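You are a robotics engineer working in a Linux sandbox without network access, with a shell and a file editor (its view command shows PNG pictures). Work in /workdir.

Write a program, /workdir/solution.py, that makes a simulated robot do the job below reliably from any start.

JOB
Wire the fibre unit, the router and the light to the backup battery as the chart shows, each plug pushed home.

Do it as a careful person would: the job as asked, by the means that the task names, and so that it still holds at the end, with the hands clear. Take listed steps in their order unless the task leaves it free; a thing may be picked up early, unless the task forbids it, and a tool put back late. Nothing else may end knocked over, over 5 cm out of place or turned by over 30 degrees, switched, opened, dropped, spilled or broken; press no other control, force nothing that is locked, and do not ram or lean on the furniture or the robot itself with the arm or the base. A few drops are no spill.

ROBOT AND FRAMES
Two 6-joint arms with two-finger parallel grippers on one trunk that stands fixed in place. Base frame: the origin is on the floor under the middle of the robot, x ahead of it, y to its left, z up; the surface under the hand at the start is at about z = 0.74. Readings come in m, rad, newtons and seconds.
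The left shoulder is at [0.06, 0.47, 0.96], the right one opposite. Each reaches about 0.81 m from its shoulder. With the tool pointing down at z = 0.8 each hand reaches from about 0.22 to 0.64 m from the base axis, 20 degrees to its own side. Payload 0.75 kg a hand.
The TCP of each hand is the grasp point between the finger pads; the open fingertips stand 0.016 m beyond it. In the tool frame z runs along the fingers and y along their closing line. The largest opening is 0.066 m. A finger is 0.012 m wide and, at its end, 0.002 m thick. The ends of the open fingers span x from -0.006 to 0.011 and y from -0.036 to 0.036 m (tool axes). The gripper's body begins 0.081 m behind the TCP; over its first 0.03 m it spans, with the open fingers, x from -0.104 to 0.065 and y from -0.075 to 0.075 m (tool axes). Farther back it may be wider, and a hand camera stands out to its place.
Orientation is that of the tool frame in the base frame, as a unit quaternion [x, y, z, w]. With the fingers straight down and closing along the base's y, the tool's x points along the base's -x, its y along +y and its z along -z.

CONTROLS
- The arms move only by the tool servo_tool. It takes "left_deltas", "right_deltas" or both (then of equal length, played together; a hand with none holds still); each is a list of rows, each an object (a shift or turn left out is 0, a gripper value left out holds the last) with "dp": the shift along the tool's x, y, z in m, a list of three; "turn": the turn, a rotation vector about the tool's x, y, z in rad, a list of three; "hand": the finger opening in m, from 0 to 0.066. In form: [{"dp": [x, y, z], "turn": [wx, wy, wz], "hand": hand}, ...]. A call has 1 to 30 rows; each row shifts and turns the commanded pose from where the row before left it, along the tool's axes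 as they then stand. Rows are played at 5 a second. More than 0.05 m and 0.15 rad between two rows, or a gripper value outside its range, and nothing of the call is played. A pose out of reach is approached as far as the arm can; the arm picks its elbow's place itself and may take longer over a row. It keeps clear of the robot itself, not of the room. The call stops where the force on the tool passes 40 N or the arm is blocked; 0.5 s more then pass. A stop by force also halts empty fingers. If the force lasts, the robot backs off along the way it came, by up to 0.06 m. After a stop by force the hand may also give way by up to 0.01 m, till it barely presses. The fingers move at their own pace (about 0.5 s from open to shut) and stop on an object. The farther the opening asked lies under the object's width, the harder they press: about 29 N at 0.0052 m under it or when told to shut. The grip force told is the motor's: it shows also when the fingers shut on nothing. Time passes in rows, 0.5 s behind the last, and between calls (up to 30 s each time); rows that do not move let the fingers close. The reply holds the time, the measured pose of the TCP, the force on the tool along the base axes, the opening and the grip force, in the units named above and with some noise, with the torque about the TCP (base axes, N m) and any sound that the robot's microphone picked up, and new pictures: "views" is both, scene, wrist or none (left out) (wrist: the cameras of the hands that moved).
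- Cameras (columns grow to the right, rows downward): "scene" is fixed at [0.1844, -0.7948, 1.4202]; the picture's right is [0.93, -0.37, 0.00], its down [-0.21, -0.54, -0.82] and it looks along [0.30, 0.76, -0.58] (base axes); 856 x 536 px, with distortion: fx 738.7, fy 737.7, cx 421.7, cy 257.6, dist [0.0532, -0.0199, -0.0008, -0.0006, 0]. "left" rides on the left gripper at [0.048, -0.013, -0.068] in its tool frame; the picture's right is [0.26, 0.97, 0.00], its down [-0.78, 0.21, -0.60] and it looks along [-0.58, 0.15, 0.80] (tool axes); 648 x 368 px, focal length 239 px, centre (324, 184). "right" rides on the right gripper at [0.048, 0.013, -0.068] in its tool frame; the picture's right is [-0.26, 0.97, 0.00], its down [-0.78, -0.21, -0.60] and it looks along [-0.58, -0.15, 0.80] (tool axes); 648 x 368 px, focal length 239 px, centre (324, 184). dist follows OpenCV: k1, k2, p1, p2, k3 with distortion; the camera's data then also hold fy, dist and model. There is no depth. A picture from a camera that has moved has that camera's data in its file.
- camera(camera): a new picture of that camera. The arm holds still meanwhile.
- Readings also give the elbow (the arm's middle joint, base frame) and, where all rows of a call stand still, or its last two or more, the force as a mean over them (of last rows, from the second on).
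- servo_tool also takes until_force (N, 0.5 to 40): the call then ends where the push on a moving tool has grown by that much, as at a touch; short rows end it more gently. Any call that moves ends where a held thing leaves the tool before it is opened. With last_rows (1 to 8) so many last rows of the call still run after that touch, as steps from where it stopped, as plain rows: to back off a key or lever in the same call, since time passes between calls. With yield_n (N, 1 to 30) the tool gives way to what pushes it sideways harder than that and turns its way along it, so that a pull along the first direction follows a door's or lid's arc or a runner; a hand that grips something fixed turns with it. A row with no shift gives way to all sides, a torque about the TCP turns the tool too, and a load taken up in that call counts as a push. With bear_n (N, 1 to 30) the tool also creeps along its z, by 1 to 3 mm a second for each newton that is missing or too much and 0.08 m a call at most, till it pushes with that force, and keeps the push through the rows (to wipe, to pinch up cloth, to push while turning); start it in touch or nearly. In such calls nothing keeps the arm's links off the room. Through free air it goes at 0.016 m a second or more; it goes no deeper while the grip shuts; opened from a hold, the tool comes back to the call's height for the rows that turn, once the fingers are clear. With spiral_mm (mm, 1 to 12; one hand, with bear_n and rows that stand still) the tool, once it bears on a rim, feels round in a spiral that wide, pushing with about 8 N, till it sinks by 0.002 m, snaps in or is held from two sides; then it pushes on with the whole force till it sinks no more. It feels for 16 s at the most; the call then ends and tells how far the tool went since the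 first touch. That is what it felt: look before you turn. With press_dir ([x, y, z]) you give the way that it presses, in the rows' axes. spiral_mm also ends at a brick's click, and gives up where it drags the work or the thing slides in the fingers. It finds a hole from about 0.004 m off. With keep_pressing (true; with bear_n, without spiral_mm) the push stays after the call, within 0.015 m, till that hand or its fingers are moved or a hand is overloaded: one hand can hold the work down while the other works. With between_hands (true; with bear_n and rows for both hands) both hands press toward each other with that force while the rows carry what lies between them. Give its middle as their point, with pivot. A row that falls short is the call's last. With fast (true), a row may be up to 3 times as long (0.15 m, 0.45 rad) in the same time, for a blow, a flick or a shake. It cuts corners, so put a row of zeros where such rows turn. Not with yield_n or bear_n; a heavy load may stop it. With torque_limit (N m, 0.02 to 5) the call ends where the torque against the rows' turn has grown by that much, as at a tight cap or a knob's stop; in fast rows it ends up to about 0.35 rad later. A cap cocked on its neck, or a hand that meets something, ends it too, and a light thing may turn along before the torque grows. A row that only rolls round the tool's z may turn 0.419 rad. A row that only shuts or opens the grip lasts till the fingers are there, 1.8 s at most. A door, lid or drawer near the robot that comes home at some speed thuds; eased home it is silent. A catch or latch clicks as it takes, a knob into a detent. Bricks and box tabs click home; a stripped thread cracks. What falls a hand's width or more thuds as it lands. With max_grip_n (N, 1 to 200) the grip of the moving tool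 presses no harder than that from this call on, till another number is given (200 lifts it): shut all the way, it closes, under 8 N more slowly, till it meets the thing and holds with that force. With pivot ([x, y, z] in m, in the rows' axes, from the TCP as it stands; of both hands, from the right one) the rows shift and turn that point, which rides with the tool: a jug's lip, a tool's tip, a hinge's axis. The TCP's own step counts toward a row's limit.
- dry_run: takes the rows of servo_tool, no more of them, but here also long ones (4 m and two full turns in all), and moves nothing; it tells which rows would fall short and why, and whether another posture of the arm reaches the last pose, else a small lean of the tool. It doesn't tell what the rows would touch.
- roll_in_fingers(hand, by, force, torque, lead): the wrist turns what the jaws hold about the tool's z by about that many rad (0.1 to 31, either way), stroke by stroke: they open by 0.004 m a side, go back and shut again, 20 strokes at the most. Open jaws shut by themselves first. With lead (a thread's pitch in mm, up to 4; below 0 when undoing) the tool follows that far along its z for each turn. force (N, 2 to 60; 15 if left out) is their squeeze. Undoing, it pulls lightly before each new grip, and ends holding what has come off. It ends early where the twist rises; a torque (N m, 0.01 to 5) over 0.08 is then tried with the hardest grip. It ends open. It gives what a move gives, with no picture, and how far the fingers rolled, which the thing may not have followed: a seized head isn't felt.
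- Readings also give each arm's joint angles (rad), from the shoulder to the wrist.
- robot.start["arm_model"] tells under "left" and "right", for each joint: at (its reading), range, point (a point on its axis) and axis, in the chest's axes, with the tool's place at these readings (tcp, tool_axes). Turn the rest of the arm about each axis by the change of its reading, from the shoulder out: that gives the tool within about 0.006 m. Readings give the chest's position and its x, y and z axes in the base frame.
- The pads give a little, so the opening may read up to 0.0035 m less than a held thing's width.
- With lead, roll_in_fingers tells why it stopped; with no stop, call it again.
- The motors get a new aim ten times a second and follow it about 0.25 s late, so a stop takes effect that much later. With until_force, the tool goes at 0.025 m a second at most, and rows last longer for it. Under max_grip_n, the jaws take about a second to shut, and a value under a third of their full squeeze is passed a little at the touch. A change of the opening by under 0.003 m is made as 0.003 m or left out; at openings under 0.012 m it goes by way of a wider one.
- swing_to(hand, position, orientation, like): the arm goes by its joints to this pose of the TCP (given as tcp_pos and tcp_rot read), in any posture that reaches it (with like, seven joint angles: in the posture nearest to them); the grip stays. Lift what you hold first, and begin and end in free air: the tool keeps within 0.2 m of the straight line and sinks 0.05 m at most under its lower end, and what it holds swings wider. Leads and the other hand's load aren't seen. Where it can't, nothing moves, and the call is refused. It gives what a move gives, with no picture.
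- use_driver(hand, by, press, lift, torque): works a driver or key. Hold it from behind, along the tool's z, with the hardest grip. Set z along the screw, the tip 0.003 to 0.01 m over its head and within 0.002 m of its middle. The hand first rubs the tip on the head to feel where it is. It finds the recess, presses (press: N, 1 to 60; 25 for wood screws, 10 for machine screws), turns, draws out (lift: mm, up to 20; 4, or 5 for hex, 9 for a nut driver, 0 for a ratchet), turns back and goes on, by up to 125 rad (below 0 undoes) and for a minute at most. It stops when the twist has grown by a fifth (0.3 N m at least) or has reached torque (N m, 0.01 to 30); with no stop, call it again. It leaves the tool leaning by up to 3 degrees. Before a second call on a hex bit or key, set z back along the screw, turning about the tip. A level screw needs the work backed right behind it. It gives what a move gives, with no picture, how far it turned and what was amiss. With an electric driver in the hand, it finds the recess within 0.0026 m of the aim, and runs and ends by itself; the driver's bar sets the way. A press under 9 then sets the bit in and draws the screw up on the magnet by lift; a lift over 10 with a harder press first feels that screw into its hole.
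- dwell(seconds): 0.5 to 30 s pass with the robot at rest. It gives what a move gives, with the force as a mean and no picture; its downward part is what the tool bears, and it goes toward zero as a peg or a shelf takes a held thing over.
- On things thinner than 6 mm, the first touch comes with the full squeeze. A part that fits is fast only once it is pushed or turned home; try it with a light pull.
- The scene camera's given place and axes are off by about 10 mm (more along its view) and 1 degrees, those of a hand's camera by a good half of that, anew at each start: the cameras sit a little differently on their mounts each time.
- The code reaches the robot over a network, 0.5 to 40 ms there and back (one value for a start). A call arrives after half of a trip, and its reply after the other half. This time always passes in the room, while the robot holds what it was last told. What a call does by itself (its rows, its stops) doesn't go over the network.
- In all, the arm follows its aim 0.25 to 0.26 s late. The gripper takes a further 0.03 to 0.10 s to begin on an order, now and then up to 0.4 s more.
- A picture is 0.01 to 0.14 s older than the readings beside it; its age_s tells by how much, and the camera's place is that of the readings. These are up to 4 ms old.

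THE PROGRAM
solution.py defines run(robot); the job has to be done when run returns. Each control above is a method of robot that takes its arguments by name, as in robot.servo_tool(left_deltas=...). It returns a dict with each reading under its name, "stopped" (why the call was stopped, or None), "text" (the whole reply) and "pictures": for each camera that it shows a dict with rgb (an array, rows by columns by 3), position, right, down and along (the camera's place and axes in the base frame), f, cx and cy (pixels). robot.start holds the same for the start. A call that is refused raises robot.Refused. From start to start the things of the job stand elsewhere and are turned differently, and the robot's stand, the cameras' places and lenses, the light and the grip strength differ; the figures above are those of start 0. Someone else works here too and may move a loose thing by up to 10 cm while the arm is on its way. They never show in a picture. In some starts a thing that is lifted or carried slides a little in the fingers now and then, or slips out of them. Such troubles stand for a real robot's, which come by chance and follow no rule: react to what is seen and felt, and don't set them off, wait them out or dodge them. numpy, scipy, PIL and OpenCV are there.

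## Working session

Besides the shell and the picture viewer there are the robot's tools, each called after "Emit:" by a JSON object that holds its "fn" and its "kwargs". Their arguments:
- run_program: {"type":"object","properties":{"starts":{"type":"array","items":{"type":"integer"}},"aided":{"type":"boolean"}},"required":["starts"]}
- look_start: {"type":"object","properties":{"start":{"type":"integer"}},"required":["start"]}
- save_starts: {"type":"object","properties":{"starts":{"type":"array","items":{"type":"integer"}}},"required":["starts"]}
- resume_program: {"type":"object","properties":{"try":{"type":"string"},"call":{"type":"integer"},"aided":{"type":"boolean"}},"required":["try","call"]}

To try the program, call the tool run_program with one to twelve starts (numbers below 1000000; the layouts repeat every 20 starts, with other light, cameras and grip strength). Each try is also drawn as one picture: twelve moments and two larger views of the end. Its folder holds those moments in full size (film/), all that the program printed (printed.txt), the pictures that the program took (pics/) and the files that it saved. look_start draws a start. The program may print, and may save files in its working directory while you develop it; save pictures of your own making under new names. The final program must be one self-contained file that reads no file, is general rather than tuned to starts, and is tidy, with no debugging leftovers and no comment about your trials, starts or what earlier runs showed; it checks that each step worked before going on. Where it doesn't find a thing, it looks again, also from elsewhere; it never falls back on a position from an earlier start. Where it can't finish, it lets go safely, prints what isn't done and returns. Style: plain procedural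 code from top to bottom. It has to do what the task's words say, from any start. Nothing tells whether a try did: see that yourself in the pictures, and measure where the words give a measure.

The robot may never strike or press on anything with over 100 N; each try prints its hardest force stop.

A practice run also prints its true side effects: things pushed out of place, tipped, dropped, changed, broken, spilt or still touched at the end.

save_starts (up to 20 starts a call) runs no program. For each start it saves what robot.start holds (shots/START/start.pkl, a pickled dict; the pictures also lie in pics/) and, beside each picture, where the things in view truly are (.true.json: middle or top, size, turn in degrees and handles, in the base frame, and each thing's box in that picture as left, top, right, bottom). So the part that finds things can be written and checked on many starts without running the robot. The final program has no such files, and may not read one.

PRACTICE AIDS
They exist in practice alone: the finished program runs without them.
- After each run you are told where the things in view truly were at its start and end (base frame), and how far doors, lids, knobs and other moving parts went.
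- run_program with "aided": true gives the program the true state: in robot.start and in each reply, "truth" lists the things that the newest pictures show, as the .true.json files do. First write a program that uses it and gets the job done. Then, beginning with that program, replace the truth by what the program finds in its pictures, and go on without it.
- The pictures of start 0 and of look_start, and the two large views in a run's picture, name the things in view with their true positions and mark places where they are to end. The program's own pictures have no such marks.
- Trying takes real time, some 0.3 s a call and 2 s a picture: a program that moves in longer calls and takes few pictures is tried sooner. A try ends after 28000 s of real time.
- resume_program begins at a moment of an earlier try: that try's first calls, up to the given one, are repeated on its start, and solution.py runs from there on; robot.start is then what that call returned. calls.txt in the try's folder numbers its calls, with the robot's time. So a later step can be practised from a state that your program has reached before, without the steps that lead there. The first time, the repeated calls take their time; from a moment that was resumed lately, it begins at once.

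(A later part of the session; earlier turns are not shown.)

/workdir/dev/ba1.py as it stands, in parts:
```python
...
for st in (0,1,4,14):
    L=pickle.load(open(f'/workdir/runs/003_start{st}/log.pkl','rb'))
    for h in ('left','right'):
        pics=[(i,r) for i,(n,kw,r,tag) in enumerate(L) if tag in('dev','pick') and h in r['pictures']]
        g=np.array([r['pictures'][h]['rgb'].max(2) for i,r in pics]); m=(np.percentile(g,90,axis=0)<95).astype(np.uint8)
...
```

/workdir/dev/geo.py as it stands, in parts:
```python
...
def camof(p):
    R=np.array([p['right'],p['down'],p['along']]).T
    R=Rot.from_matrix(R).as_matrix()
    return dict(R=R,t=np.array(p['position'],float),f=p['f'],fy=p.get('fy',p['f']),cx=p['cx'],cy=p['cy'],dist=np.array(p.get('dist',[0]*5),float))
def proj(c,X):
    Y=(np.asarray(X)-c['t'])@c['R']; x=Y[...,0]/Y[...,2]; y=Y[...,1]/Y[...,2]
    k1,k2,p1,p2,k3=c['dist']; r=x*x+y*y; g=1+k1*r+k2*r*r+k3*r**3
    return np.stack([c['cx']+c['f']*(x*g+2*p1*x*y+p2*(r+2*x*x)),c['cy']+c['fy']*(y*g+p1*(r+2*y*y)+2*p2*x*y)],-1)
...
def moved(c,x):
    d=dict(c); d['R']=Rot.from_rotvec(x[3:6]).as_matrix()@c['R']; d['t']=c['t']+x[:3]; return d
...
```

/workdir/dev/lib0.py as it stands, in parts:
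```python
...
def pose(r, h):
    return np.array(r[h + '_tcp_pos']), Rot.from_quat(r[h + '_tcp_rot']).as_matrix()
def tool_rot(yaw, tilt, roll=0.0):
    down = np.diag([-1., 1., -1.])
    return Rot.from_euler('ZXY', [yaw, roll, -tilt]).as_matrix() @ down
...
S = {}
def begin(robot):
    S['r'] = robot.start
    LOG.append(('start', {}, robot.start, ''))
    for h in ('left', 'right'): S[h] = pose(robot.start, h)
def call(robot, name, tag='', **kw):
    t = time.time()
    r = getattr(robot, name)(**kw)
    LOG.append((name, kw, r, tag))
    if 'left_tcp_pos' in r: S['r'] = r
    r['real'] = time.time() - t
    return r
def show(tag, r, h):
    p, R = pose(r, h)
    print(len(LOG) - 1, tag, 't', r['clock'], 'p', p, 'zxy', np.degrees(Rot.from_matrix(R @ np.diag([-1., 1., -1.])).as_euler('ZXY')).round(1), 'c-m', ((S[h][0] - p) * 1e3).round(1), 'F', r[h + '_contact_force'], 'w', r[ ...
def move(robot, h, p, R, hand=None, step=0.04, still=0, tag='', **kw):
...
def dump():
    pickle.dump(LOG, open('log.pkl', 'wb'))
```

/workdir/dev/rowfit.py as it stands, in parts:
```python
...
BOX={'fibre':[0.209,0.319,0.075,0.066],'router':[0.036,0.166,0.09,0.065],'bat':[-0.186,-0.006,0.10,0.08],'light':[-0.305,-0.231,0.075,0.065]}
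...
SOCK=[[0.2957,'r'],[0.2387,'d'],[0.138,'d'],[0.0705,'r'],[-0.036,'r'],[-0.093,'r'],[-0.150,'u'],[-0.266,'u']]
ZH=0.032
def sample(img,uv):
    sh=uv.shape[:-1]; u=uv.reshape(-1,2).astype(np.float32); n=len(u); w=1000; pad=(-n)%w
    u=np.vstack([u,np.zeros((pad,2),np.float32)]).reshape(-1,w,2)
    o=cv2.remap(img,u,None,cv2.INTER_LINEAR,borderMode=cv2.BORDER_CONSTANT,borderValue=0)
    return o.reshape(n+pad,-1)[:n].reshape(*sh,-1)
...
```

View /workdir/tmp/a.png

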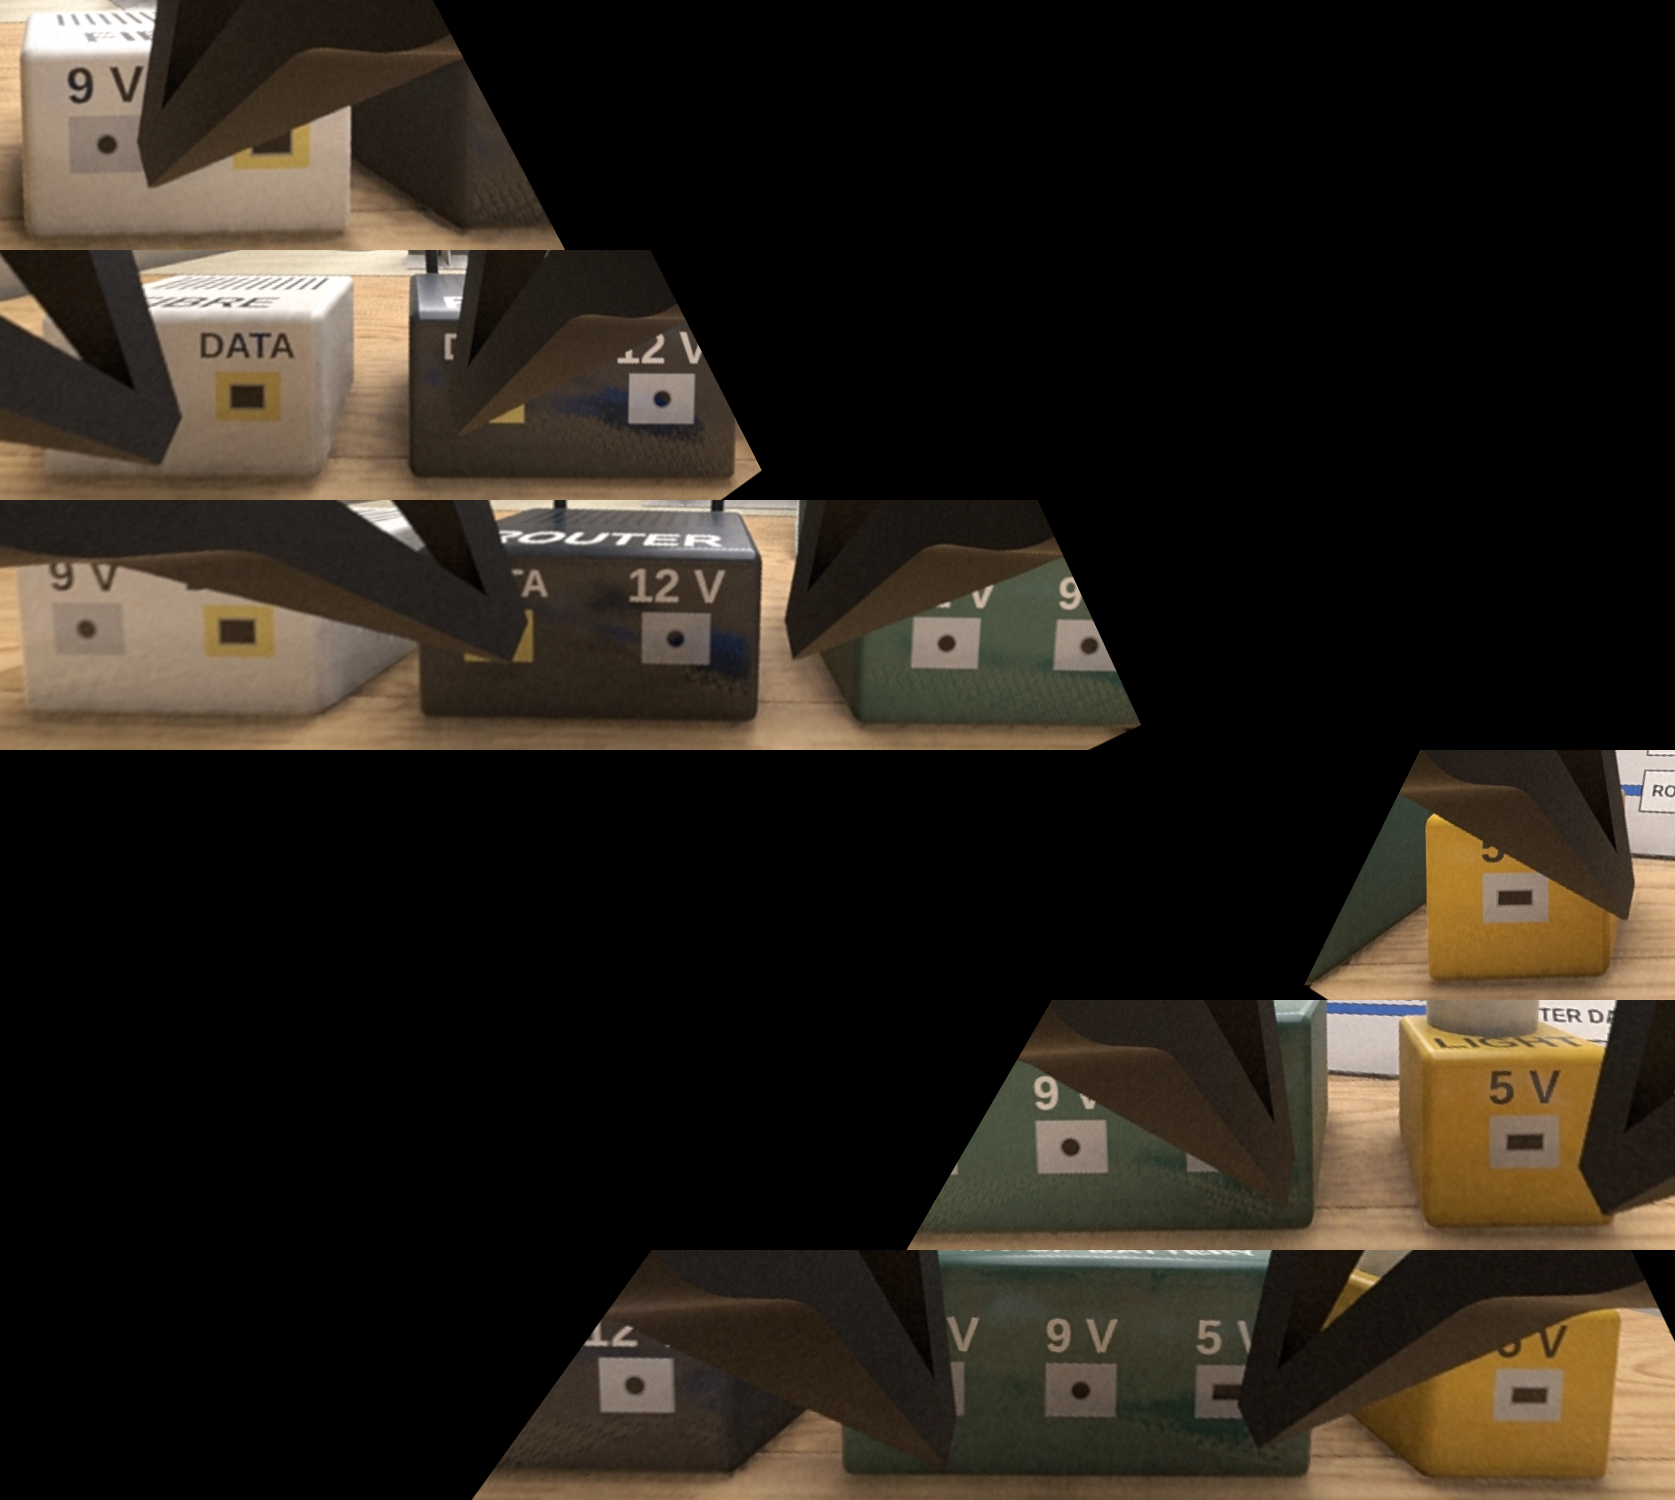

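```bash
cd /workdir; cat > dev/ba2.py <<'E'
from rowfit import *
import scipy.sparse as sp
D=pickle.load(open('/workdir/tmp/ba1.pkl','rb'))
NAMES=['s%d'%i for i in range(8)]+['zh','pw','ph','rr','uw','uh','dw','dh','rad']+[f'{k}_{a}' for k in BOX for a in('y0','y1','d','h')]
M0=np.array([s[0] for s in SOCK]+[ZH,.026,.020,.0035,.0135,.006,.0135,.0095,.003]+[v for b in BOX.values() for v in b])
def segs(a,b,n):
    t=(np.arange(n)+.5)/n; return a+(b-a)*t[:,None],np.tile((b-a)/np.linalg.norm(b-a),(n,1))
def model(m,eye):
    P=[];T=[];K=[];V=[]
    def rect(y,z,w,h,k,n):
        c=np.array([[0,y-w/2,z-h/2],[0,y+w/2,z-h/2],[0,y+w/2,z+h/2],[0,y-w/2,z+h/2]])
        for i in range(4):
            a,b=c[i],c[(i+1)%4]; p,t=segs(a+(b-a)*.1,b-(b-a)*.1,n); P.append(p);T.append(t);K.extend([k]*n);V.extend([True]*n)
    for i,(_,t) in enumerate(SOCK):
        rect(m[i],m[8],m[9],m[10],0,6)
        if t=='r':
            a=np.arange(12)/12*2*np.pi; P.append(np.c_[0*a,m[i]+m[11]*np.cos(a),m[8]+m[11]*np.sin(a)]);T.append(np.c_[0*a,-np.sin(a),np.cos(a)]);K.extend([1]*12);V.extend([True]*12)
        else: rect(m[i],m[8],*(m[12:14] if t=='u' else m[14:16]),1,3)
    r=m[16]
    for y0,y1,d,h in m[17:].reshape(4,4):
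        c=np.array([d/2,(y0+y1)/2,h/2]);H=np.array([d/2,(y1-y0)/2,h/2])-r
        for a in range(3):
            b,e=(a+1)%3,(a+2)%3
            for sb in(-1,1):
                for se in(-1,1):
                    o=np.zeros(3);o[b]=sb*H[b];o[e]=se*H[e];u=np.zeros(3);u[a]=1
                    p,t=segs(c+o-u*H[a]*.9,c+o+u*H[a]*.9,8); n=np.cross(u,c+o-eye);n/=np.linalg.norm(n)
                    if n[b]*sb+n[e]*se<0:n=-n
                    vis=n[b]*sb>0 and n[e]*se>0
                    P.append(p+n*r);T.append(t);K.extend([2]*8);V.extend([vis]*8)
    return np.vstack(P),np.vstack(T),np.array(K),np.array(V)
def hidden(m,eye,P):
    hid=np.zeros(len(P),bool)
    for y0,y1,d,h in m[17:].reshape(4,4):
        lo=np.array([.003,y0+.003,0.003]);hi=np.array([d,y1,h])-.003;dv=P-eye
        t0=(lo-eye)/dv;t1=(hi-eye)/dv;a=np.minimum(t0,t1).max(1);b=np.maximum(t0,t1).min(1);hid|=(a<b)&(a<1)&(b>0)
    return hid
def search(o,m,w):
    c=o['cam'];P,T,K,V=model(m,c['t']);V=V&~hidden(m,c['t'],P)&(((P-c['t'])@c['R'])[:,2]>.03)
    uv=proj(c,P);t=proj(c,P+T*1e-4)-uv;t/=np.linalg.norm(t,axis=1)[:,None];n=np.c_[-t[:,1],t[:,0]]
    s=np.arange(-2*w-2,2*w+2.01,.5);G=uv[:,None,None]+n[:,None,None]*s[None,:,None,None]+t[:,None,None]*np.array([-1,0,1])[None,None,:,None]
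    V&=sample(o['ok'],uv)[:,0]>.99
    I=sample(o['img'],G).mean(2);ok=sample(o['ok'],G[:,:,1])[...,0]>.5
    g=np.linalg.norm(I[:,2:]-I[:,:-2],axis=-1)*ok[:,2:]*ok[:,:-2];s=s[1:-1]
    pk=np.zeros_like(g,bool);pk[:,1:-1]=(g[:,1:-1]>=g[:,2:])&(g[:,1:-1]>g[:,:-2])
    j=(np.sqrt(g)*pk*np.exp(-.5*(s/w)**2)).argmax(1).clip(1,len(s)-2);i=np.arange(len(P))
    a,b,cc=g[i,j-1],g[i,j],g[i,j+1];d=s[j]+.25*(a-cc)/np.minimum(a-2*b+cc,-1e-6);V&=b>5
    idx=np.where(V)[0];o['m']=(idx,(uv+n*d[:,None])[idx],n[idx],np.where(K[idx]==2,.4,1.),K[idx])
def res(o,m,x,P=None):
    c=moved(o['cam'],x);idx,q,n,w,_=o['m']
    if P is None:P=model(m,o['cam']['t'])[0]
    return ((proj(c,P[idx])-q)*n).sum(1)*w
def fit(o,m,ws):
    for w in ws:
        search(o,m,w);P=model(m,o['cam']['t'])[0]
        s=least_squares(lambda x:np.r_[res(o,m,x,P),x/.02],np.zeros(6),loss='cauchy',f_scale=w/3,x_scale=.01);o['cam']=moved(o['cam'],s.x)
    r=res(o,m,np.zeros(6));k=o['m'][4]<2;o['q']=np.mean(np.abs(r[k])<.6) if k.sum() else 0
if __name__=='__main__':
    m=M0.copy()
    for o in D:
        o['img']=cv2.GaussianBlur(o['pic']['rgb'].astype(np.float32),(0,0),.6);fit(o,m,[8,6,4,3,2])
    for it in range(6):
        G=[o for o in D if o['q']>(.4 if it<2 else .7)];n=len(m);A=np.zeros((n,n));b=np.zeros(n);keep=[]
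        for o in G:
            z=np.zeros(6);P=model(m,o['cam']['t'])[0];r=res(o,m,z,P);W=1/(1+(r/.5)**2)
            Jx=np.array([(res(o,m,e*1e-6,P)-r)/1e-6 for e in np.eye(6)]).T;Jm=np.array([(res(o,m+e*1e-6,z)-r)/1e-6 for e in np.eye(n)]).T
            Hx=np.linalg.inv(Jx.T@(W[:,None]*Jx)+np.eye(6));B=Jm.T@(W[:,None]*Jx)
            A+=Jm.T@(W[:,None]*Jm)-B@Hx@B.T;b+=Jm.T@(W*r)-B@Hx@(Jx.T@(W*r))
        pr=np.full(n,1/.01**2);pr[[0,7]]=1e14;m=m-np.linalg.solve(A+np.diag(pr),b)
        for o in D:fit(o,m,[4,2,1.5])
        print(it,len(G),np.median([o['q'] for o in D]))
    print({k:round(float(v)*1e3,2) for k,v in zip(NAMES,m)})
    for o in D:o.pop('img')
    pickle.dump((m,D),open('/workdir/tmp/ba2.pkl','wb'))
    print(np.array([o['q'] for o in D]).round(2))
E
cd dev; time python3 ba2.py
```

```text
0 95 0.9170962199312714
1 96 0.9436303630363037
2 84 0.9528072502210433
3 82 0.968719806763285
4 84 0.9719952944252009
5 84 0.9745470232959448
{'s0': 295.7, 's1': 238.38, 's2': 138.61, 's3': 69.64, 's4': -36.67, 's5': -93.67, 's6': -150.62, 's7': -266.0, 'zh': 34.4, 'pw': 26.63, 'ph': 20.34, 'rr': 3.17, 'uw': 13.63, 'uh': 5.73, 'dw': 13.35, 'dh': 9.11, 'rad': 3.47, 'fibre_y0': 208.74, 'fibre_y1': 324.38, 'fibre_d': 81.19, 'fibre_h': 69.52, 'router_y0': 36.26, 'router_y1': 170.67, 'router_d': 96.11, 'router_h': 67.33, 'bat_y0': -184.61, 'bat_y1': -3.33, 'bat_d': 101.35, 'bat_h': 77.91, 'light_y0': -303.29, 'light_y1': -228.06, 'light_d': 73.15, 'light_h': 64.04}
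[0.6  1.   1.   0.62 0.99 0.98 0.99 1.   1.   0.62 0.98 0.99 1.   0.61 0.82 0.69 1.   0.97 0.99 0.99 0.97 0.93 0.99 0.97 0.53 0.33 1.   0.99 1.   1.   0.99 0.78 0.76 0.87 0.86 0.97 0.98 0.95 0.85
 0.98 0.89 1.   0.82 0.95 0.92 0.94 0.98 0.98 0.97 0.33 1.   0.72 1.   0.99 0.97 0.99 1.   0.56 1.   0.62 1.   0.94 1.   0.94 0.99 0.96 0.99 1.   1.   0.96 0.98 0.95 1.   0.87 1.   0.97 1.   0.99
 0.99 0.53 0.99 0.95 0.97 0.63 0.96 1.   1.   0.93 1.   0.95 1.   0.98 0.9  0.87 0.62 0.96]
real	1m36.794s
user	1m34.027s
sys	0m0.685s
```

```bash
cd /workdir/dev; cat > ba3.py <<'E'
from ba2 import *
m,D=pickle.load(open('/workdir/tmp/ba2.pkl','rb'))
for st in (0,1,4,14):
    G=[o for o in D if o['q']>.9 and o['st']==st];n=len(m);A=np.zeros((n,n));b=np.zeros(n)
    for o in G:
        z=np.zeros(6);P=model(m,o['cam']['t'])[0];r=res(o,m,z,P);W=1/(1+(r/.5)**2)
        Jx=np.array([(res(o,m,e*1e-6,P)-r)/1e-6 for e in np.eye(6)]).T;Jm=np.array([(res(o,m+e*1e-6,z)-r)/1e-6 for e in np.eye(n)]).T
        Hx=np.linalg.inv(Jx.T@(W[:,None]*Jx)+np.eye(6));B=Jm.T@(W[:,None]*Jx)
        A+=Jm.T@(W[:,None]*Jm)-B@Hx@B.T;b+=Jm.T@(W*r)-B@Hx@(Jx.T@(W*r))
    pr=np.full(n,1/.01**2);pr[[0,7]]=1e14;print(st,len(G),(-np.linalg.solve(A+np.diag(pr),b)*1e3)[:11].round(2))
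for st in (0,1,4,14):
  for h in('left','right'):
    G=[o for o in D if o['q']>.9 and o['st']==st and o['h']==h]
    def f(x):
        out=[]
        for o in G:
            c=camof(o['pic']);R=Rot.from_quat(o['r'][h+'_tcp_rot']).as_matrix()
            out.append(o['cam']['t']*x[0]+[x[1],x[2],.74+x[3]]-c['t'])
        return np.ravel(out)
    s=least_squares(f,[1,.5,0,0]);print(st,h,'scale,xyz',s.x,'rms',s.fun.reshape(-1,3).std(0)*1e3)
    if st in(0,14):
      for o,e in zip(G,s.fun.reshape(-1,3)):
        c=camof(o['pic']);R=Rot.from_quat(o['r'][h+'_tcp_rot']).as_matrix();rv=np.degrees(Rot.from_matrix(o['cam']['R']@c['R'].T).as_rotvec())
        print('   ',np.array(o['r'][h+'_tcp_pos']).round(2),(e*1e3).round(1),'rot base',rv.round(1),'tool',(rv@R).round(1))
E
python3 ba3.py
```

```text
0 18 [ 0.   -0.24 -0.37 -0.47 -0.55 -0.46 -0.33  0.    0.86  0.05  0.27]
1 15 [-0.    0.08  0.23  0.22 -0.01  0.02 -0.01 -0.    0.27 -0.07 -0.05]
4 20 [-0.   -0.06 -0.16 -0.2  -0.18 -0.16 -0.06  0.    0.78 -0.01  0.13]
14 19 [-0.    0.   -0.01 -0.04 -0.14 -0.2   0.01 -0.    0.57 -0.03  0.12]
0 left scale,xyz [ 0.9794  0.5151 -0.028   0.0071] rms [1.22   1.2601 1.1138]
    [0.45 0.33 0.81] [ 1.1  0.9 -0.7] rot base [-1.7 -1.4 -4. ] tool [ 3.5 -1.1  2.6]
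    [0.38 0.26 0.87] [0.6 1.2 0.9] rot base [-0.6 -2.6 -2.1] tool [ 0.7 -2.6  2. ]
    [0.38 0.2  0.87] [0.1 0.1 0.8] rot base [-1.  -2.2 -2.4] tool [ 1.5 -2.3  2. ]
    [0.45 0.2  0.82] [-3.3 -2.3 -1.8] rot base [-0.7 -1.7 -3. ] tool [ 2.5 -1.6  2. ]
    [0.38 0.14 0.87] [ 0.2 -0.8 -0.1] rot base [-1.1 -2.1 -2.4] tool [ 2.1 -1.9  1.8]
    [0.45 0.14 0.81] [ 0.2 -1.   1.2] rot base [-1.  -1.3 -3. ] tool [ 2.6 -1.1  2. ]
    [0.38 0.08 0.86] [ 0.1  0.3 -0.6] rot base [-1.2 -2.  -2.6] tool [ 2.3 -1.9  1.9]
    [0.38 0.04 0.86] [ 0.5  2.2 -1.3] rot base [-1.5 -2.4 -2.5] tool [ 2.3 -2.3  1.9]
    [0.45 0.03 0.81] [ 0.6 -0.7  1.7] rot base [-0.9 -1.1 -2.9] tool [ 2.5 -0.9  1.8]
0 right scale,xyz [ 0.9803  0.5073 -0.0392  0.0044] rms [2.3764 0.7116 2.1748]
    [ 0.38 -0.33  0.89] [ 4.2 -0.3 -0.4] rot base [ 4.2 -1.8 -5.9] tool [-1.9 -2.4  6.8]
    [ 0.38 -0.2   0.87] [-0.  -1.1 -0.8] rot base [ 4.8 -1.6 -5.3] tool [-2.5 -1.1  6.8]
    [ 0.45 -0.2   0.81] [-1.4  0.  -1.3] rot base [ 5.3 -2.3 -5.2] tool [-2.2 -2.5  7. ]
    [ 0.38 -0.15  0.87] [3.4 0.2 4.1] rot base [ 4.  -0.1 -5.9] tool [-2.4  0.   6.7]
    [ 0.45 -0.14  0.82] [-2.9 -0.5 -0.9] rot base [ 5.6 -1.5 -4.5] tool [-2.  -1.4  6.9]
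    [ 0.38 -0.09  0.86] [-2.1 -0.3 -2.1] rot base [ 4.4 -1.9 -5.3] tool [-2.6 -1.   6.6]
    [ 0.45 -0.08  0.81] [-2.3  0.4 -2.2] rot base [ 5.1 -2.7 -5.1] tool [-2.1 -2.6  6.9]
    [ 0.38 -0.03  0.86] [ 1.2  1.6 -0.2] rot base [ 4.3 -0.7 -5.7] tool [-2.2 -1.4  6.7]
    [ 0.45 -0.03  0.82] [ 0.1 -0.1  3.7] rot base [ 5.6  0.7 -4.4] tool [-2.  -0.2  6.9]
1 left scale,xyz [ 0.9644  0.5499 -0.0337  0.0077] rms [1.3806 1.9419 3.9718]
1 right scale,xyz [ 0.8972  0.5479 -0.0445  0.0252] rms [ 5.2369 14.9431 10.1296]
4 left scale,xyz [ 0.9823  0.5056 -0.0388  0.0004] rms [1.29   2.6885 1.8609]
4 right scale,xyz [ 0.9791  0.5158 -0.0379  0.0044] rms [1.1952 1.1306 2.466 ]
14 left scale,xyz [ 0.9891  0.5067  0.0064 -0.0028] rms [1.5636 1.165  0.9119]
    [0.38 0.33 0.88] [-3.8 -1.  -1.9] rot base [-1.6  0.2  1.5] tool [ 0.8  0.4 -1.9]
    [0.38 0.26 0.87] [-0.8 -0.4  1.3] rot base [-2.   1.1  1. ] tool [ 1.6  1.2 -1.5]
    [0.45 0.26 0.81] [-0.3  1.6 -0.6] rot base [-0.8  0.9  1.9] tool [-0.5  1.  -1.9]
    [0.38 0.2  0.87] [ 0.1 -1.9  0.7] rot base [-1.4  1.6  1.3] tool [ 0.7  1.7 -1.6]
    [0.45 0.2  0.82] [ 0.8  1.3 -0.7] rot base [-1.   1.   1.5] tool [-0.1  1.1 -1.8]
    [0.38 0.14 0.87] [ 0.4 -1.2  0.5] rot base [-1.3  1.7  1. ] tool [ 0.6  1.8 -1.3]
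    [0.38 0.08 0.87] [ 0.5 -0.2  0. ] rot base [-1.4  1.8  0.5] tool [ 0.8  2.  -0.8]
    [0.45 0.07 0.82] [2.4 0.7 0.7] rot base [-0.8  1.9  1.2] tool [-0.1  1.9 -1.5]
    [0.38 0.03 0.86] [ 0.7  1.2 -0. ] rot base [-1.4  1.9  0.1] tool [ 1.   2.1 -0.4]
14 right scale,xyz [0.9887 0.507  0.0142 0.0058] rms [3.2464 4.0916 3.3475]
    [ 0.38 -0.33  0.88] [ 0.4  2.6 -0.5] rot base [ 1.2  0.3 -1.5] tool [-0.6  0.2  1.9]
    [ 0.45 -0.33  0.81] [ 4.6 -1.7  2.9] rot base [ 1.3  1.  -0.3] tool [-0.8  1.1  0.9]
    [ 0.38 -0.26  0.87] [2.  1.3 1.6] rot base [ 1.1  0.8 -1.5] tool [-0.7  0.9  1.7]
    [ 0.45 -0.26  0.81] [-7.7 -2.5 -7.4] rot base [ 2.  -4.4 -0.1] tool [-2.3 -4.   1.4]
    [ 0.38 -0.21  0.87] [0.7 1.1 1. ] rot base [ 1.   0.6 -1.5] tool [-0.4  0.7  1.7]
    [ 0.45 -0.2   0.81] [0.  2.5 0.2] rot base [ 0.9 -0.4 -1.9] tool [ 0.1 -0.4  2.1]
    [ 0.37 -0.14  0.87] [0.4 2.1 1.1] rot base [ 0.8  0.5 -1.7] tool [-0.1  0.7  1.8]
    [ 0.45 -0.14  0.81] [-3.5  2.8 -3.2] rot base [ 0.7 -1.8 -1.9] tool [ 0.4 -1.9  1.9]
    [ 0.38 -0.08  0.87] [  3.  -11.1   5.6] rot base [2.4 2.1 0.9] tool [-2.9  1.6  0.1]
    [ 0.45 -0.03  0.81] [ 0.   2.8 -1.3] rot base [ 0.8 -0.6 -1.6] tool [ 0.2 -0.6  1.8]
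```

```bash
cd /workdir
cat > dev/e3.py <<'E'
def plugs(r, col):
    return [t for t in r['truth'] if t['name'] == col + ' plug']
def goto(robot, h, p, R, n=2, **kw):
    r = move(robot, h, p, R, still=2, **kw)
    for i in range(n):
        e = np.array(p) - pose(r, h)[0]
        r = move(robot, h, S[h][0] + e, R, still=2, **kw)
    return r
def run(robot):
    begin(robot)
    T = robot.start['truth']
    for h, col, k in (('left', 'blue', 1), ('left', 'black', 1), ('right', 'white', -1), ('right', 'red', -1)):
        s = 1 if h == 'left' else -1
        o = 'right' if h == 'left' else 'left'
        move(robot, o, [0.30, -s * 0.33, 1.0], tool_rot(0, 0))
        t = max(plugs(S['r'] if plugs(S['r'], col) and len(plugs(S['r'], col)) == 2 else robot.start, col), key=lambda t: k * t['centre'][1])
        yaw = np.radians(t['yaw'] + 90); yaw = (yaw + np.pi) % (2 * np.pi) - np.pi
        R = tool_rot(yaw, 0.45)
        g = np.array(t['centre']) - R[:, 2] * 0.012
        move(robot, h, g + [0, 0, 0.12], tool_rot(0, 0.45), hand=0.04)
        r = move(robot, h, g + [0, 0, 0.07], R, still=2, views='wrist', tag='pre'); show('pre', r, h)
        r = goto(robot, h, g + [0, 0, 0.025], R); r = call(robot, 'camera', camera=h, tag='pre'); show('pre2', S['r'], h)
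        for i in range(4):
            r = move(robot, h, S[h][0] - [0, 0, 0.01], R, still=2, step=0.005); show('down', r, h)
        r = call(robot, 'camera', camera=h, tag='low')
        r = call(robot, 'servo_tool', tag='grip', **{h + '_deltas': [{'hand': 0.0}, {}, {}]}, views='wrist'); show('grip', r, h)
        r = move(robot, h, g + [0, 0, 0.06], R, still=2, views='wrist', tag='held'); show('up', r, h)
        r = move(robot, h, [0.42, s * 0.13, 0.80], tool_rot(0, 0.45), still=2, views='wrist', tag='held'); show('front', r, h)
        print([t for t in r['truth'] if col in t['name']], file=OUT)
        r = move(robot, h, [0.40, s * 0.05, 0.83], tool_rot(0, 0.45), still=2, views='wrist', tag='held')
        r = move(robot, o, [0.41, -s * 0.07, 0.90], tool_rot(s * 1.57, 0.5), still=2, views='wrist', tag='side'); show('side', r, o)
        move(robot, o, [0.30, -s * 0.33, 1.0], tool_rot(0, 0))
        r = move(robot, h, g + [0, 0, 0.06], R); r = move(robot, h, g + [0, 0, 0.004], R, still=2)
        r = call(robot, 'servo_tool', **{h + '_deltas': [{'hand': 0.04}, {}]})
        r = move(robot, h, g + [0, 0, 0.12], R, views='scene')
    dump()
E
cat dev/lib0.py dev/e3.py > solution.py
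```

```text
(no output)
```

Emit:
{"fn": "run_program", "kwargs": {"starts": [0], "aided": true}}

```text
start 0: the program ran to its end; ended at 150 s after 88 calls; force stops 4, the hardest at 53 N; side effects: none; picture: runs/004_start0/film.png
truly, at the start (base frame, m): blue lead middle [0.396, 0.12, 0.743]; blue plug middle [0.381, 0.257, 0.746], turned 6.0 degrees; blue plug middle [0.411, -0.016, 0.746], turned -174.0 degrees; black lead middle [0.436, -0.028, 0.743]; black plug middle [0.468, 0.114, 0.746], turned -12.0 degrees; black plug middle [0.405, -0.171, 0.746], turned 168.0 degrees; red lead middle [0.337, 0.008, 0.742]; red plug middle [0.289, 0.26, 0.746], turned 11.0 degrees; red plug middle [0.384, -0.243, 0.746], turned -169.0 degrees; white lead middle [0.44, -0.108, 0.744]; white plug middle [0.439, 0.037, 0.747], turned 6.0 degrees; white plug middle [0.427, -0.253, 0.746], turned 173.0 degrees
truly, at the end (base frame, m): blue lead middle [0.389, 0.115, 0.743]; blue plug middle [0.388, 0.252, 0.746], turned -1.0 degrees; blue plug middle [0.395, -0.022, 0.746], turned -177.0 degrees; black lead middle [0.446, -0.014, 0.743]; black plug middle [0.381, -0.143, 0.746], turned 142.0 degrees; red lead middle [0.331, 0.004, 0.742]; red plug middle [0.295, 0.257, 0.746], turned 9.0 degrees; red plug middle [0.374, -0.248, 0.746], turned -166.0 degrees; white lead middle [0.419, -0.084, 0.744]; white plug middle [0.424, 0.062, 0.746], turned -5.0 degrees; white plug middle [0.415, -0.229, 0.746], turned 177.0 degrees; wiring chart middle [0.77, -0.206, 0.873], turned -80.0 degrees
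```

```bash
cd /workdir/runs/004_start0; cut -c1-230 out.txt | sed 's/None {}//' | head -48; cat > /workdir/dev/tagmont.py <<'E'
import sys,pickle,cv2,numpy as np
# tagmont.py rundir tags(comma) cols scale [x0 y0 x1 y1] [first last]
L=pickle.load(open(sys.argv[1]+'/log.pkl','rb'));tags=sys.argv[2].split(',');cols=int(sys.argv[3]);sc=float(sys.argv[4])
b=list(map(int,sys.argv[5:9])) or [0,0,648,368];rg=list(map(int,sys.argv[9:11])) or [0,9999]
ims=[]
for i,(n,kw,r,tag) in enumerate(L):
    if (tag in tags or str(i) in tags) and rg[0]<=i<=rg[1]:
        for c,p in r.get('pictures',{}).items():
            im=p['rgb'][::-1,::-1,::-1][b[1]:b[3],b[0]:b[2]] if c!='scene' else p['rgb'][:,:,::-1]
            im=cv2.resize(im,(int((b[2]-b[0])*sc),int((b[3]-b[1])*sc)),interpolation=cv2.INTER_CUBIC if sc>1 else cv2.INTER_AREA)
            cv2.putText(im,f'{i} {tag}',(4,14),0,0.5,(0,255,255),1);ims.append(im)
while len(ims)%cols: ims.append(ims[0]*0)
cv2.imwrite('/workdir/tmp/a.png',np.vstack([np.hstack(ims[i:i+cols]) for i in range(0,len(ims),cols)]))
E
python3 /workdir/dev/tagmont.py . low,held,side 5 1.1 174 88 474 368
```

```text
3 pre t 6.8 p [0.3816 0.2491 0.8302] zxy [ 95.3  -0.3 -24.9] c-m [-0.1  2.7 -3.4] F [-6.4, 6.2, 0.3] w 0.0402 0.0 
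7 pre2 t 10.4 p [0.3812 0.2516 0.7812] zxy [ 95.7  -0.5 -24.7] c-m [-1.6  5.9 -6.1] F [1.2, -2.7, 2.8] w 0.0402 0.1 
8 down t 12.0 p [0.3815 0.2526 0.7713] zxy [ 95.7  -0.3 -24.8] c-m [-1.9  4.9 -6.2] F [-0.4, 0.3, 4.0] w 0.0402 0.1 
9 down t 13.5 p [0.3808 0.253  0.7611] zxy [ 95.7  -0.3 -24.8] c-m [-1.2  4.5 -6. ] F [-0.2, -0.7, 4.1] w 0.0402 0.0 
10 down t 15.0 p [0.3816 0.2529 0.761 ] zxy [ 95.4  -0.5 -24.8] c-m [ -2.    4.6 -15.9] F [-4.9, 0.9, 24.6] w 0.041 2.9 
11 down t 16.4 p [0.3813 0.2525 0.7608] zxy [ 94.8  -0.2 -24.8] c-m [ -1.7   5.  -25.7] F [-2.1, -0.2, 5.2] w 0.0406 1.7 stopped in row 5 (left hand): the force on the tool passed its limit at 40 N (the readings are from after the
13 grip t 17.7 p [0.3818 0.2527 0.761 ] zxy [ 95.   -0.5 -24.9] c-m [ -2.2   4.8 -25.9] F [-2.5, 1.9, 0.0] w 0.0152 29.3 None {'stops so far': '1, the hardest at 40 N'}
14 up t 19.3 p [0.3806 0.2532 0.832 ] zxy [ 95.1   0.6 -26.1] c-m [  0.9  -1.4 -15.2] F [0.1, 2.0, -6.3] w 0.0152 29.0 None {'stops so far': '1, the hardest at 40 N'}
15 front t 22.8 p [0.4184 0.1283 0.8195] zxy [ -0.6   0.4 -26.1] c-m [  1.6   1.7 -19.5] F [4.3, -7.1, -2.7] w 0.0152 28.9 None {'stops so far': '1, the hardest at 40 N'}
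[{'name': 'blue lead', 'centre': [0.351, 0.058, 0.769], 'corners': [[0.336, 0.021, 0.746], [0.384, -0.024, 0.75], [0.4, 0.119, 0.808], [0.353, 0.107, 0.792]], 'top_z': 0.808}, {'name': 'blue plug', 'centre': [0.423, 0.118, 0.809],
17 side t 27.9 p [ 0.4087 -0.0739  0.8951] zxy [ 89.6   0.4 -28.1] c-m [1.3 3.9 4.9] F [-8.1, -6.1, -0.4] w 0.0659 0.0 None {'stops so far': '1, the hardest at 40 N'}
25 pre t 44.7 p [0.4649 0.1025 0.8587] zxy [ 76.5  -1.  -25. ] c-m [  2.    6.4 -31.9] F [-14.3, 16.1, -1.0] w 0.0402 0.1 None {'stops so far': '1, the hardest at 40 N'}
29 pre2 t 48.3 p [0.4669 0.1087 0.7805] zxy [ 76.8  -1.2 -24.9] c-m [  0.1   9.  -34.3] F [-4.2, 5.4, 2.6] w 0.0402 0.1 None {'stops so far': '1, the hardest at 40 N'}
30 down t 49.9 p [0.4672 0.1099 0.7722] zxy [ 77.   -1.  -24.9] c-m [ -0.2   7.8 -36. ] F [-8.7, 8.8, 4.6] w 0.0398 0.0 None {'stops so far': '1, the hardest at 40 N'}
31 down t 51.4 p [0.4656 0.1092 0.7609] zxy [ 77.1  -0.9 -25. ] c-m [  1.4   8.5 -34.7] F [-9.9, 8.5, 4.5] w 0.0398 0.1 None {'stops so far': '1, the hardest at 40 N'}
32 down t 52.9 p [0.4658 0.1092 0.7604] zxy [ 77.1  -0.9 -25. ] c-m [  1.2   8.5 -44.2] F [-16.2, 12.3, 15.9] w 0.0398 0.0 None {'stops so far': '1, the hardest at 40 N'}
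33 down t 54.1 p [0.4655 0.1093 0.7601] zxy [ 77.1  -0.8 -25.3] c-m [  1.5   8.4 -53.9] F [0.1, -3.2, 3.9] w 0.0398 0.1 stopped in row 4 (left hand): the force on the tool passed its limit at 40 N (the readings are from after the 
35 grip t 55.5 p [0.4656 0.109  0.76  ] zxy [ 77.   -0.8 -25.1] c-m [  1.4   8.7 -53.8] F [3.4, -4.8, 1.0] w 0.0121 28.9 None {'stops so far': '2, the hardest at 40 N'}
36 up t 57.0 p [0.4626 0.1035 0.8545] zxy [ 77.3   0.6 -25.9] c-m [  4.3   5.4 -37.7] F [-1.3, 1.1, -5.5] w 0.0121 28.8 None {'stops so far': '2, the hardest at 40 N'}
37 front t 60.2 p [0.4171 0.1245 0.8444] zxy [ -0.9  -0.2 -26.1] c-m [  2.9   5.5 -44.4] F [6.8, -9.5, -3.7] w 0.0121 28.7 None {'stops so far': '2, the hardest at 40 N'}
[{'name': 'black lead', 'centre': [0.392, 0.023, 0.784], 'corners': [[0.381, 0.112, 0.826], [0.402, -0.09, 0.75], [0.402, -0.09, 0.75], [0.403, 0.115, 0.833]], 'top_z': 0.833}, {'name': 'black plug', 'centre': [0.424, 0.114, 0.835
39 side t 65.2 p [ 0.4082 -0.0741  0.8905] zxy [ 89.3   1.  -27.8] c-m [1.8 4.1 9.5] F [-8.1, -6.8, -0.1] w 0.0659 0.0 None {'stops so far': '2, the hardest at 40 N'}
47 pre t 82.7 p [ 0.4213 -0.2258  0.8191] zxy [-85.7  -0.9 -26.4] c-m [4.3 2.  7.7] F [-8.1, -7.1, 1.3] w 0.0402 0.0 None {'stops so far': '2, the hardest at 40 N'}
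51 pre2 t 86.2 p [ 0.4258 -0.2243  0.7808] zxy [-86.3  -1.  -26.5] c-m [ 5.3  2.6 10.7] F [-6.9, -6.1, 2.1] w 0.0402 0.1 None {'stops so far': '2, the hardest at 40 N'}
52 down t 87.8 p [ 0.4254 -0.2243  0.7746] zxy [-86.   -1.3 -26.5] c-m [5.7 2.6 6.9] F [-5.8, -6.0, 3.2] w 0.0402 0.1 None {'stops so far': '2, the hardest at 40 N'}
53 down t 89.3 p [ 0.4257 -0.2248  0.7645] zxy [-86.1  -1.2 -26.5] c-m [5.4 3.1 7. ] F [-5.7, -5.1, 4.0] w 0.0402 0.1 None {'stops so far': '2, the hardest at 40 N'}
54 down t 90.8 p [ 0.4262 -0.2245  0.7621] zxy [-86.   -1.1 -26.5] c-m [ 4.9  2.8 -0.6] F [-8.2, -6.5, 15.8] w 0.041 2.4 None {'stops so far': '2, the hardest at 40 N'}
55 down t 92.4 p [ 0.427  -0.2244  0.7622] zxy [-85.7  -1.1 -26.6] c-m [  4.1   2.7 -10.7] F [-15.6, -11.5, 29.4] w 0.0417 5.0 None {'stops so far': '2, the hardest at 40 N'}
57 grip t 93.2 p [ 0.4266 -0.2235  0.7622] zxy [-85.5  -1.7 -26.5] c-m [  4.5   1.8 -10.7] F [-0.9, -0.3, -1.4] w 0.0343 0.3 stopped in row 1 (right hand): the force on the tool passed its limit at 53 N (the readings are from afte
58 up t 94.5 p [ 0.4173 -0.2273  0.8149] zxy [-85.3  -3.6 -27.8] c-m [8.3 3.5 1.9] F [6.9, 5.5, -5.9] w 0.0343 0.2 None {'stops so far': '3, the hardest at 53 N'}
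59 front t 97.9 p [ 0.4094 -0.1345  0.7971] zxy [  0.8  -2.4 -22.6] c-m [10.6  4.5  2.9] F [6.3, 8.6, -4.9] w 0.0343 0.1 None {'stops so far': '3, the hardest at 53 N'}
[{'name': 'white lead', 'centre': [0.419, -0.084, 0.744], 'corners': [[0.423, 0.04, 0.746], [0.417, -0.208, 0.746], [0.417, -0.208, 0.746], [0.423, 0.04, 0.746]], 'top_z': 0.746}, {'name': 'white plug', 'centre': [0.424, 0.062, 0.
61 side t 103.0 p [0.4038 0.0696 0.9462] zxy [-90.6   0.6 -29.9] c-m [  6.2   0.4 -46.2] F [-9.0, 7.4, -2.0] w 0.0398 0.0 None {'stops so far': '3, the hardest at 53 N'}
69 pre t 119.5 p [ 0.3762 -0.2374  0.8437] zxy [-77.9  -2.2 -26.2] c-m [  6.8  -0.5 -16.9] F [-7.2, -6.7, 0.7] w 0.0406 0.2 None {'stops so far': '3, the hardest at 53 N'}
73 pre2 t 123.1 p [ 0.381  -0.2397  0.7804] zxy [-78.2  -2.4 -25.9] c-m [ 10.    0.4 -17.3] F [-5.2, -4.5, 3.5] w 0.0406 0.0 None {'stops so far': '3, the hardest at 53 N'}
74 down t 124.6 p [ 0.3811 -0.2401  0.7706] zxy [-78.   -2.4 -26. ] c-m [  9.9   0.8 -17.5] F [-4.5, -3.3, 3.3] w 0.0406 0.1 None {'stops so far': '3, the hardest at 53 N'}
75 down t 126.1 p [ 0.3808 -0.2407  0.7615] zxy [-78.   -2.5 -26.1] c-m [ 10.2   1.4 -18.4] F [-7.5, -5.6, 7.3] w 0.041 1.2 None {'stops so far': '3, the hardest at 53 N'}
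76 down t 127.7 p [ 0.3814 -0.2407  0.7617] zxy [-77.9  -2.4 -26.2] c-m [  9.6   1.4 -28.6] F [-10.3, -6.5, 23.7] w 0.0417 4.3 None {'stops so far': '3, the hardest at 53 N'}
77 down t 129.0 p [ 0.3809 -0.2405  0.7615] zxy [-77.6  -2.6 -26.4] c-m [ 10.1   1.2 -38.4] F [-1.1, 2.1, 4.7] w 0.041 1.7 stopped in row 4 (right hand): the force on the tool passed its limit at 40 N (the readings are from after 
79 grip t 130.3 p [ 0.3804 -0.2406  0.7618] zxy [-77.5  -2.8 -26.4] c-m [ 10.6   1.3 -38.7] F [-2.0, -1.5, 1.2] w 0.0121 28.8 None {'stops so far': '4, the hardest at 53 N'}
80 up t 131.8 p [ 0.3744 -0.2424  0.8448] zxy [-77.9  -3.8 -26.9] c-m [  8.6   4.5 -28. ] F [-0.1, -0.7, -5.6] w 0.0121 29.0 None {'stops so far': '4, the hardest at 53 N'}
81 front t 135.0 p [ 0.4085 -0.1334  0.8311] zxy [  1.   -2.  -22.9] c-m [ 11.5   3.4 -31.1] F [-4.0, -2.7, -1.1] w 0.0121 28.5 None {'stops so far': '4, the hardest at 53 N'}
[{'name': 'red lead', 'centre': [0.312, 0.02, 0.76], 'corners': [[0.297, 0.233, 0.747], [0.308, -0.11, 0.789], [0.391, -0.126, 0.82], [0.297, 0.233, 0.747]], 'top_z': 0.82}, {'name': 'red plug', 'centre': [0.291, 0.254, 0.746], 's
83 side t 140.1 p [0.4024 0.0686 0.9417] zxy [-90.8   0.2 -29.6] c-m [  7.6   1.4 -41.7] F [-9.0, 7.5, -0.9] w 0.0398 0.1 None {'stops so far': '4, the hardest at 53 N'}
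```

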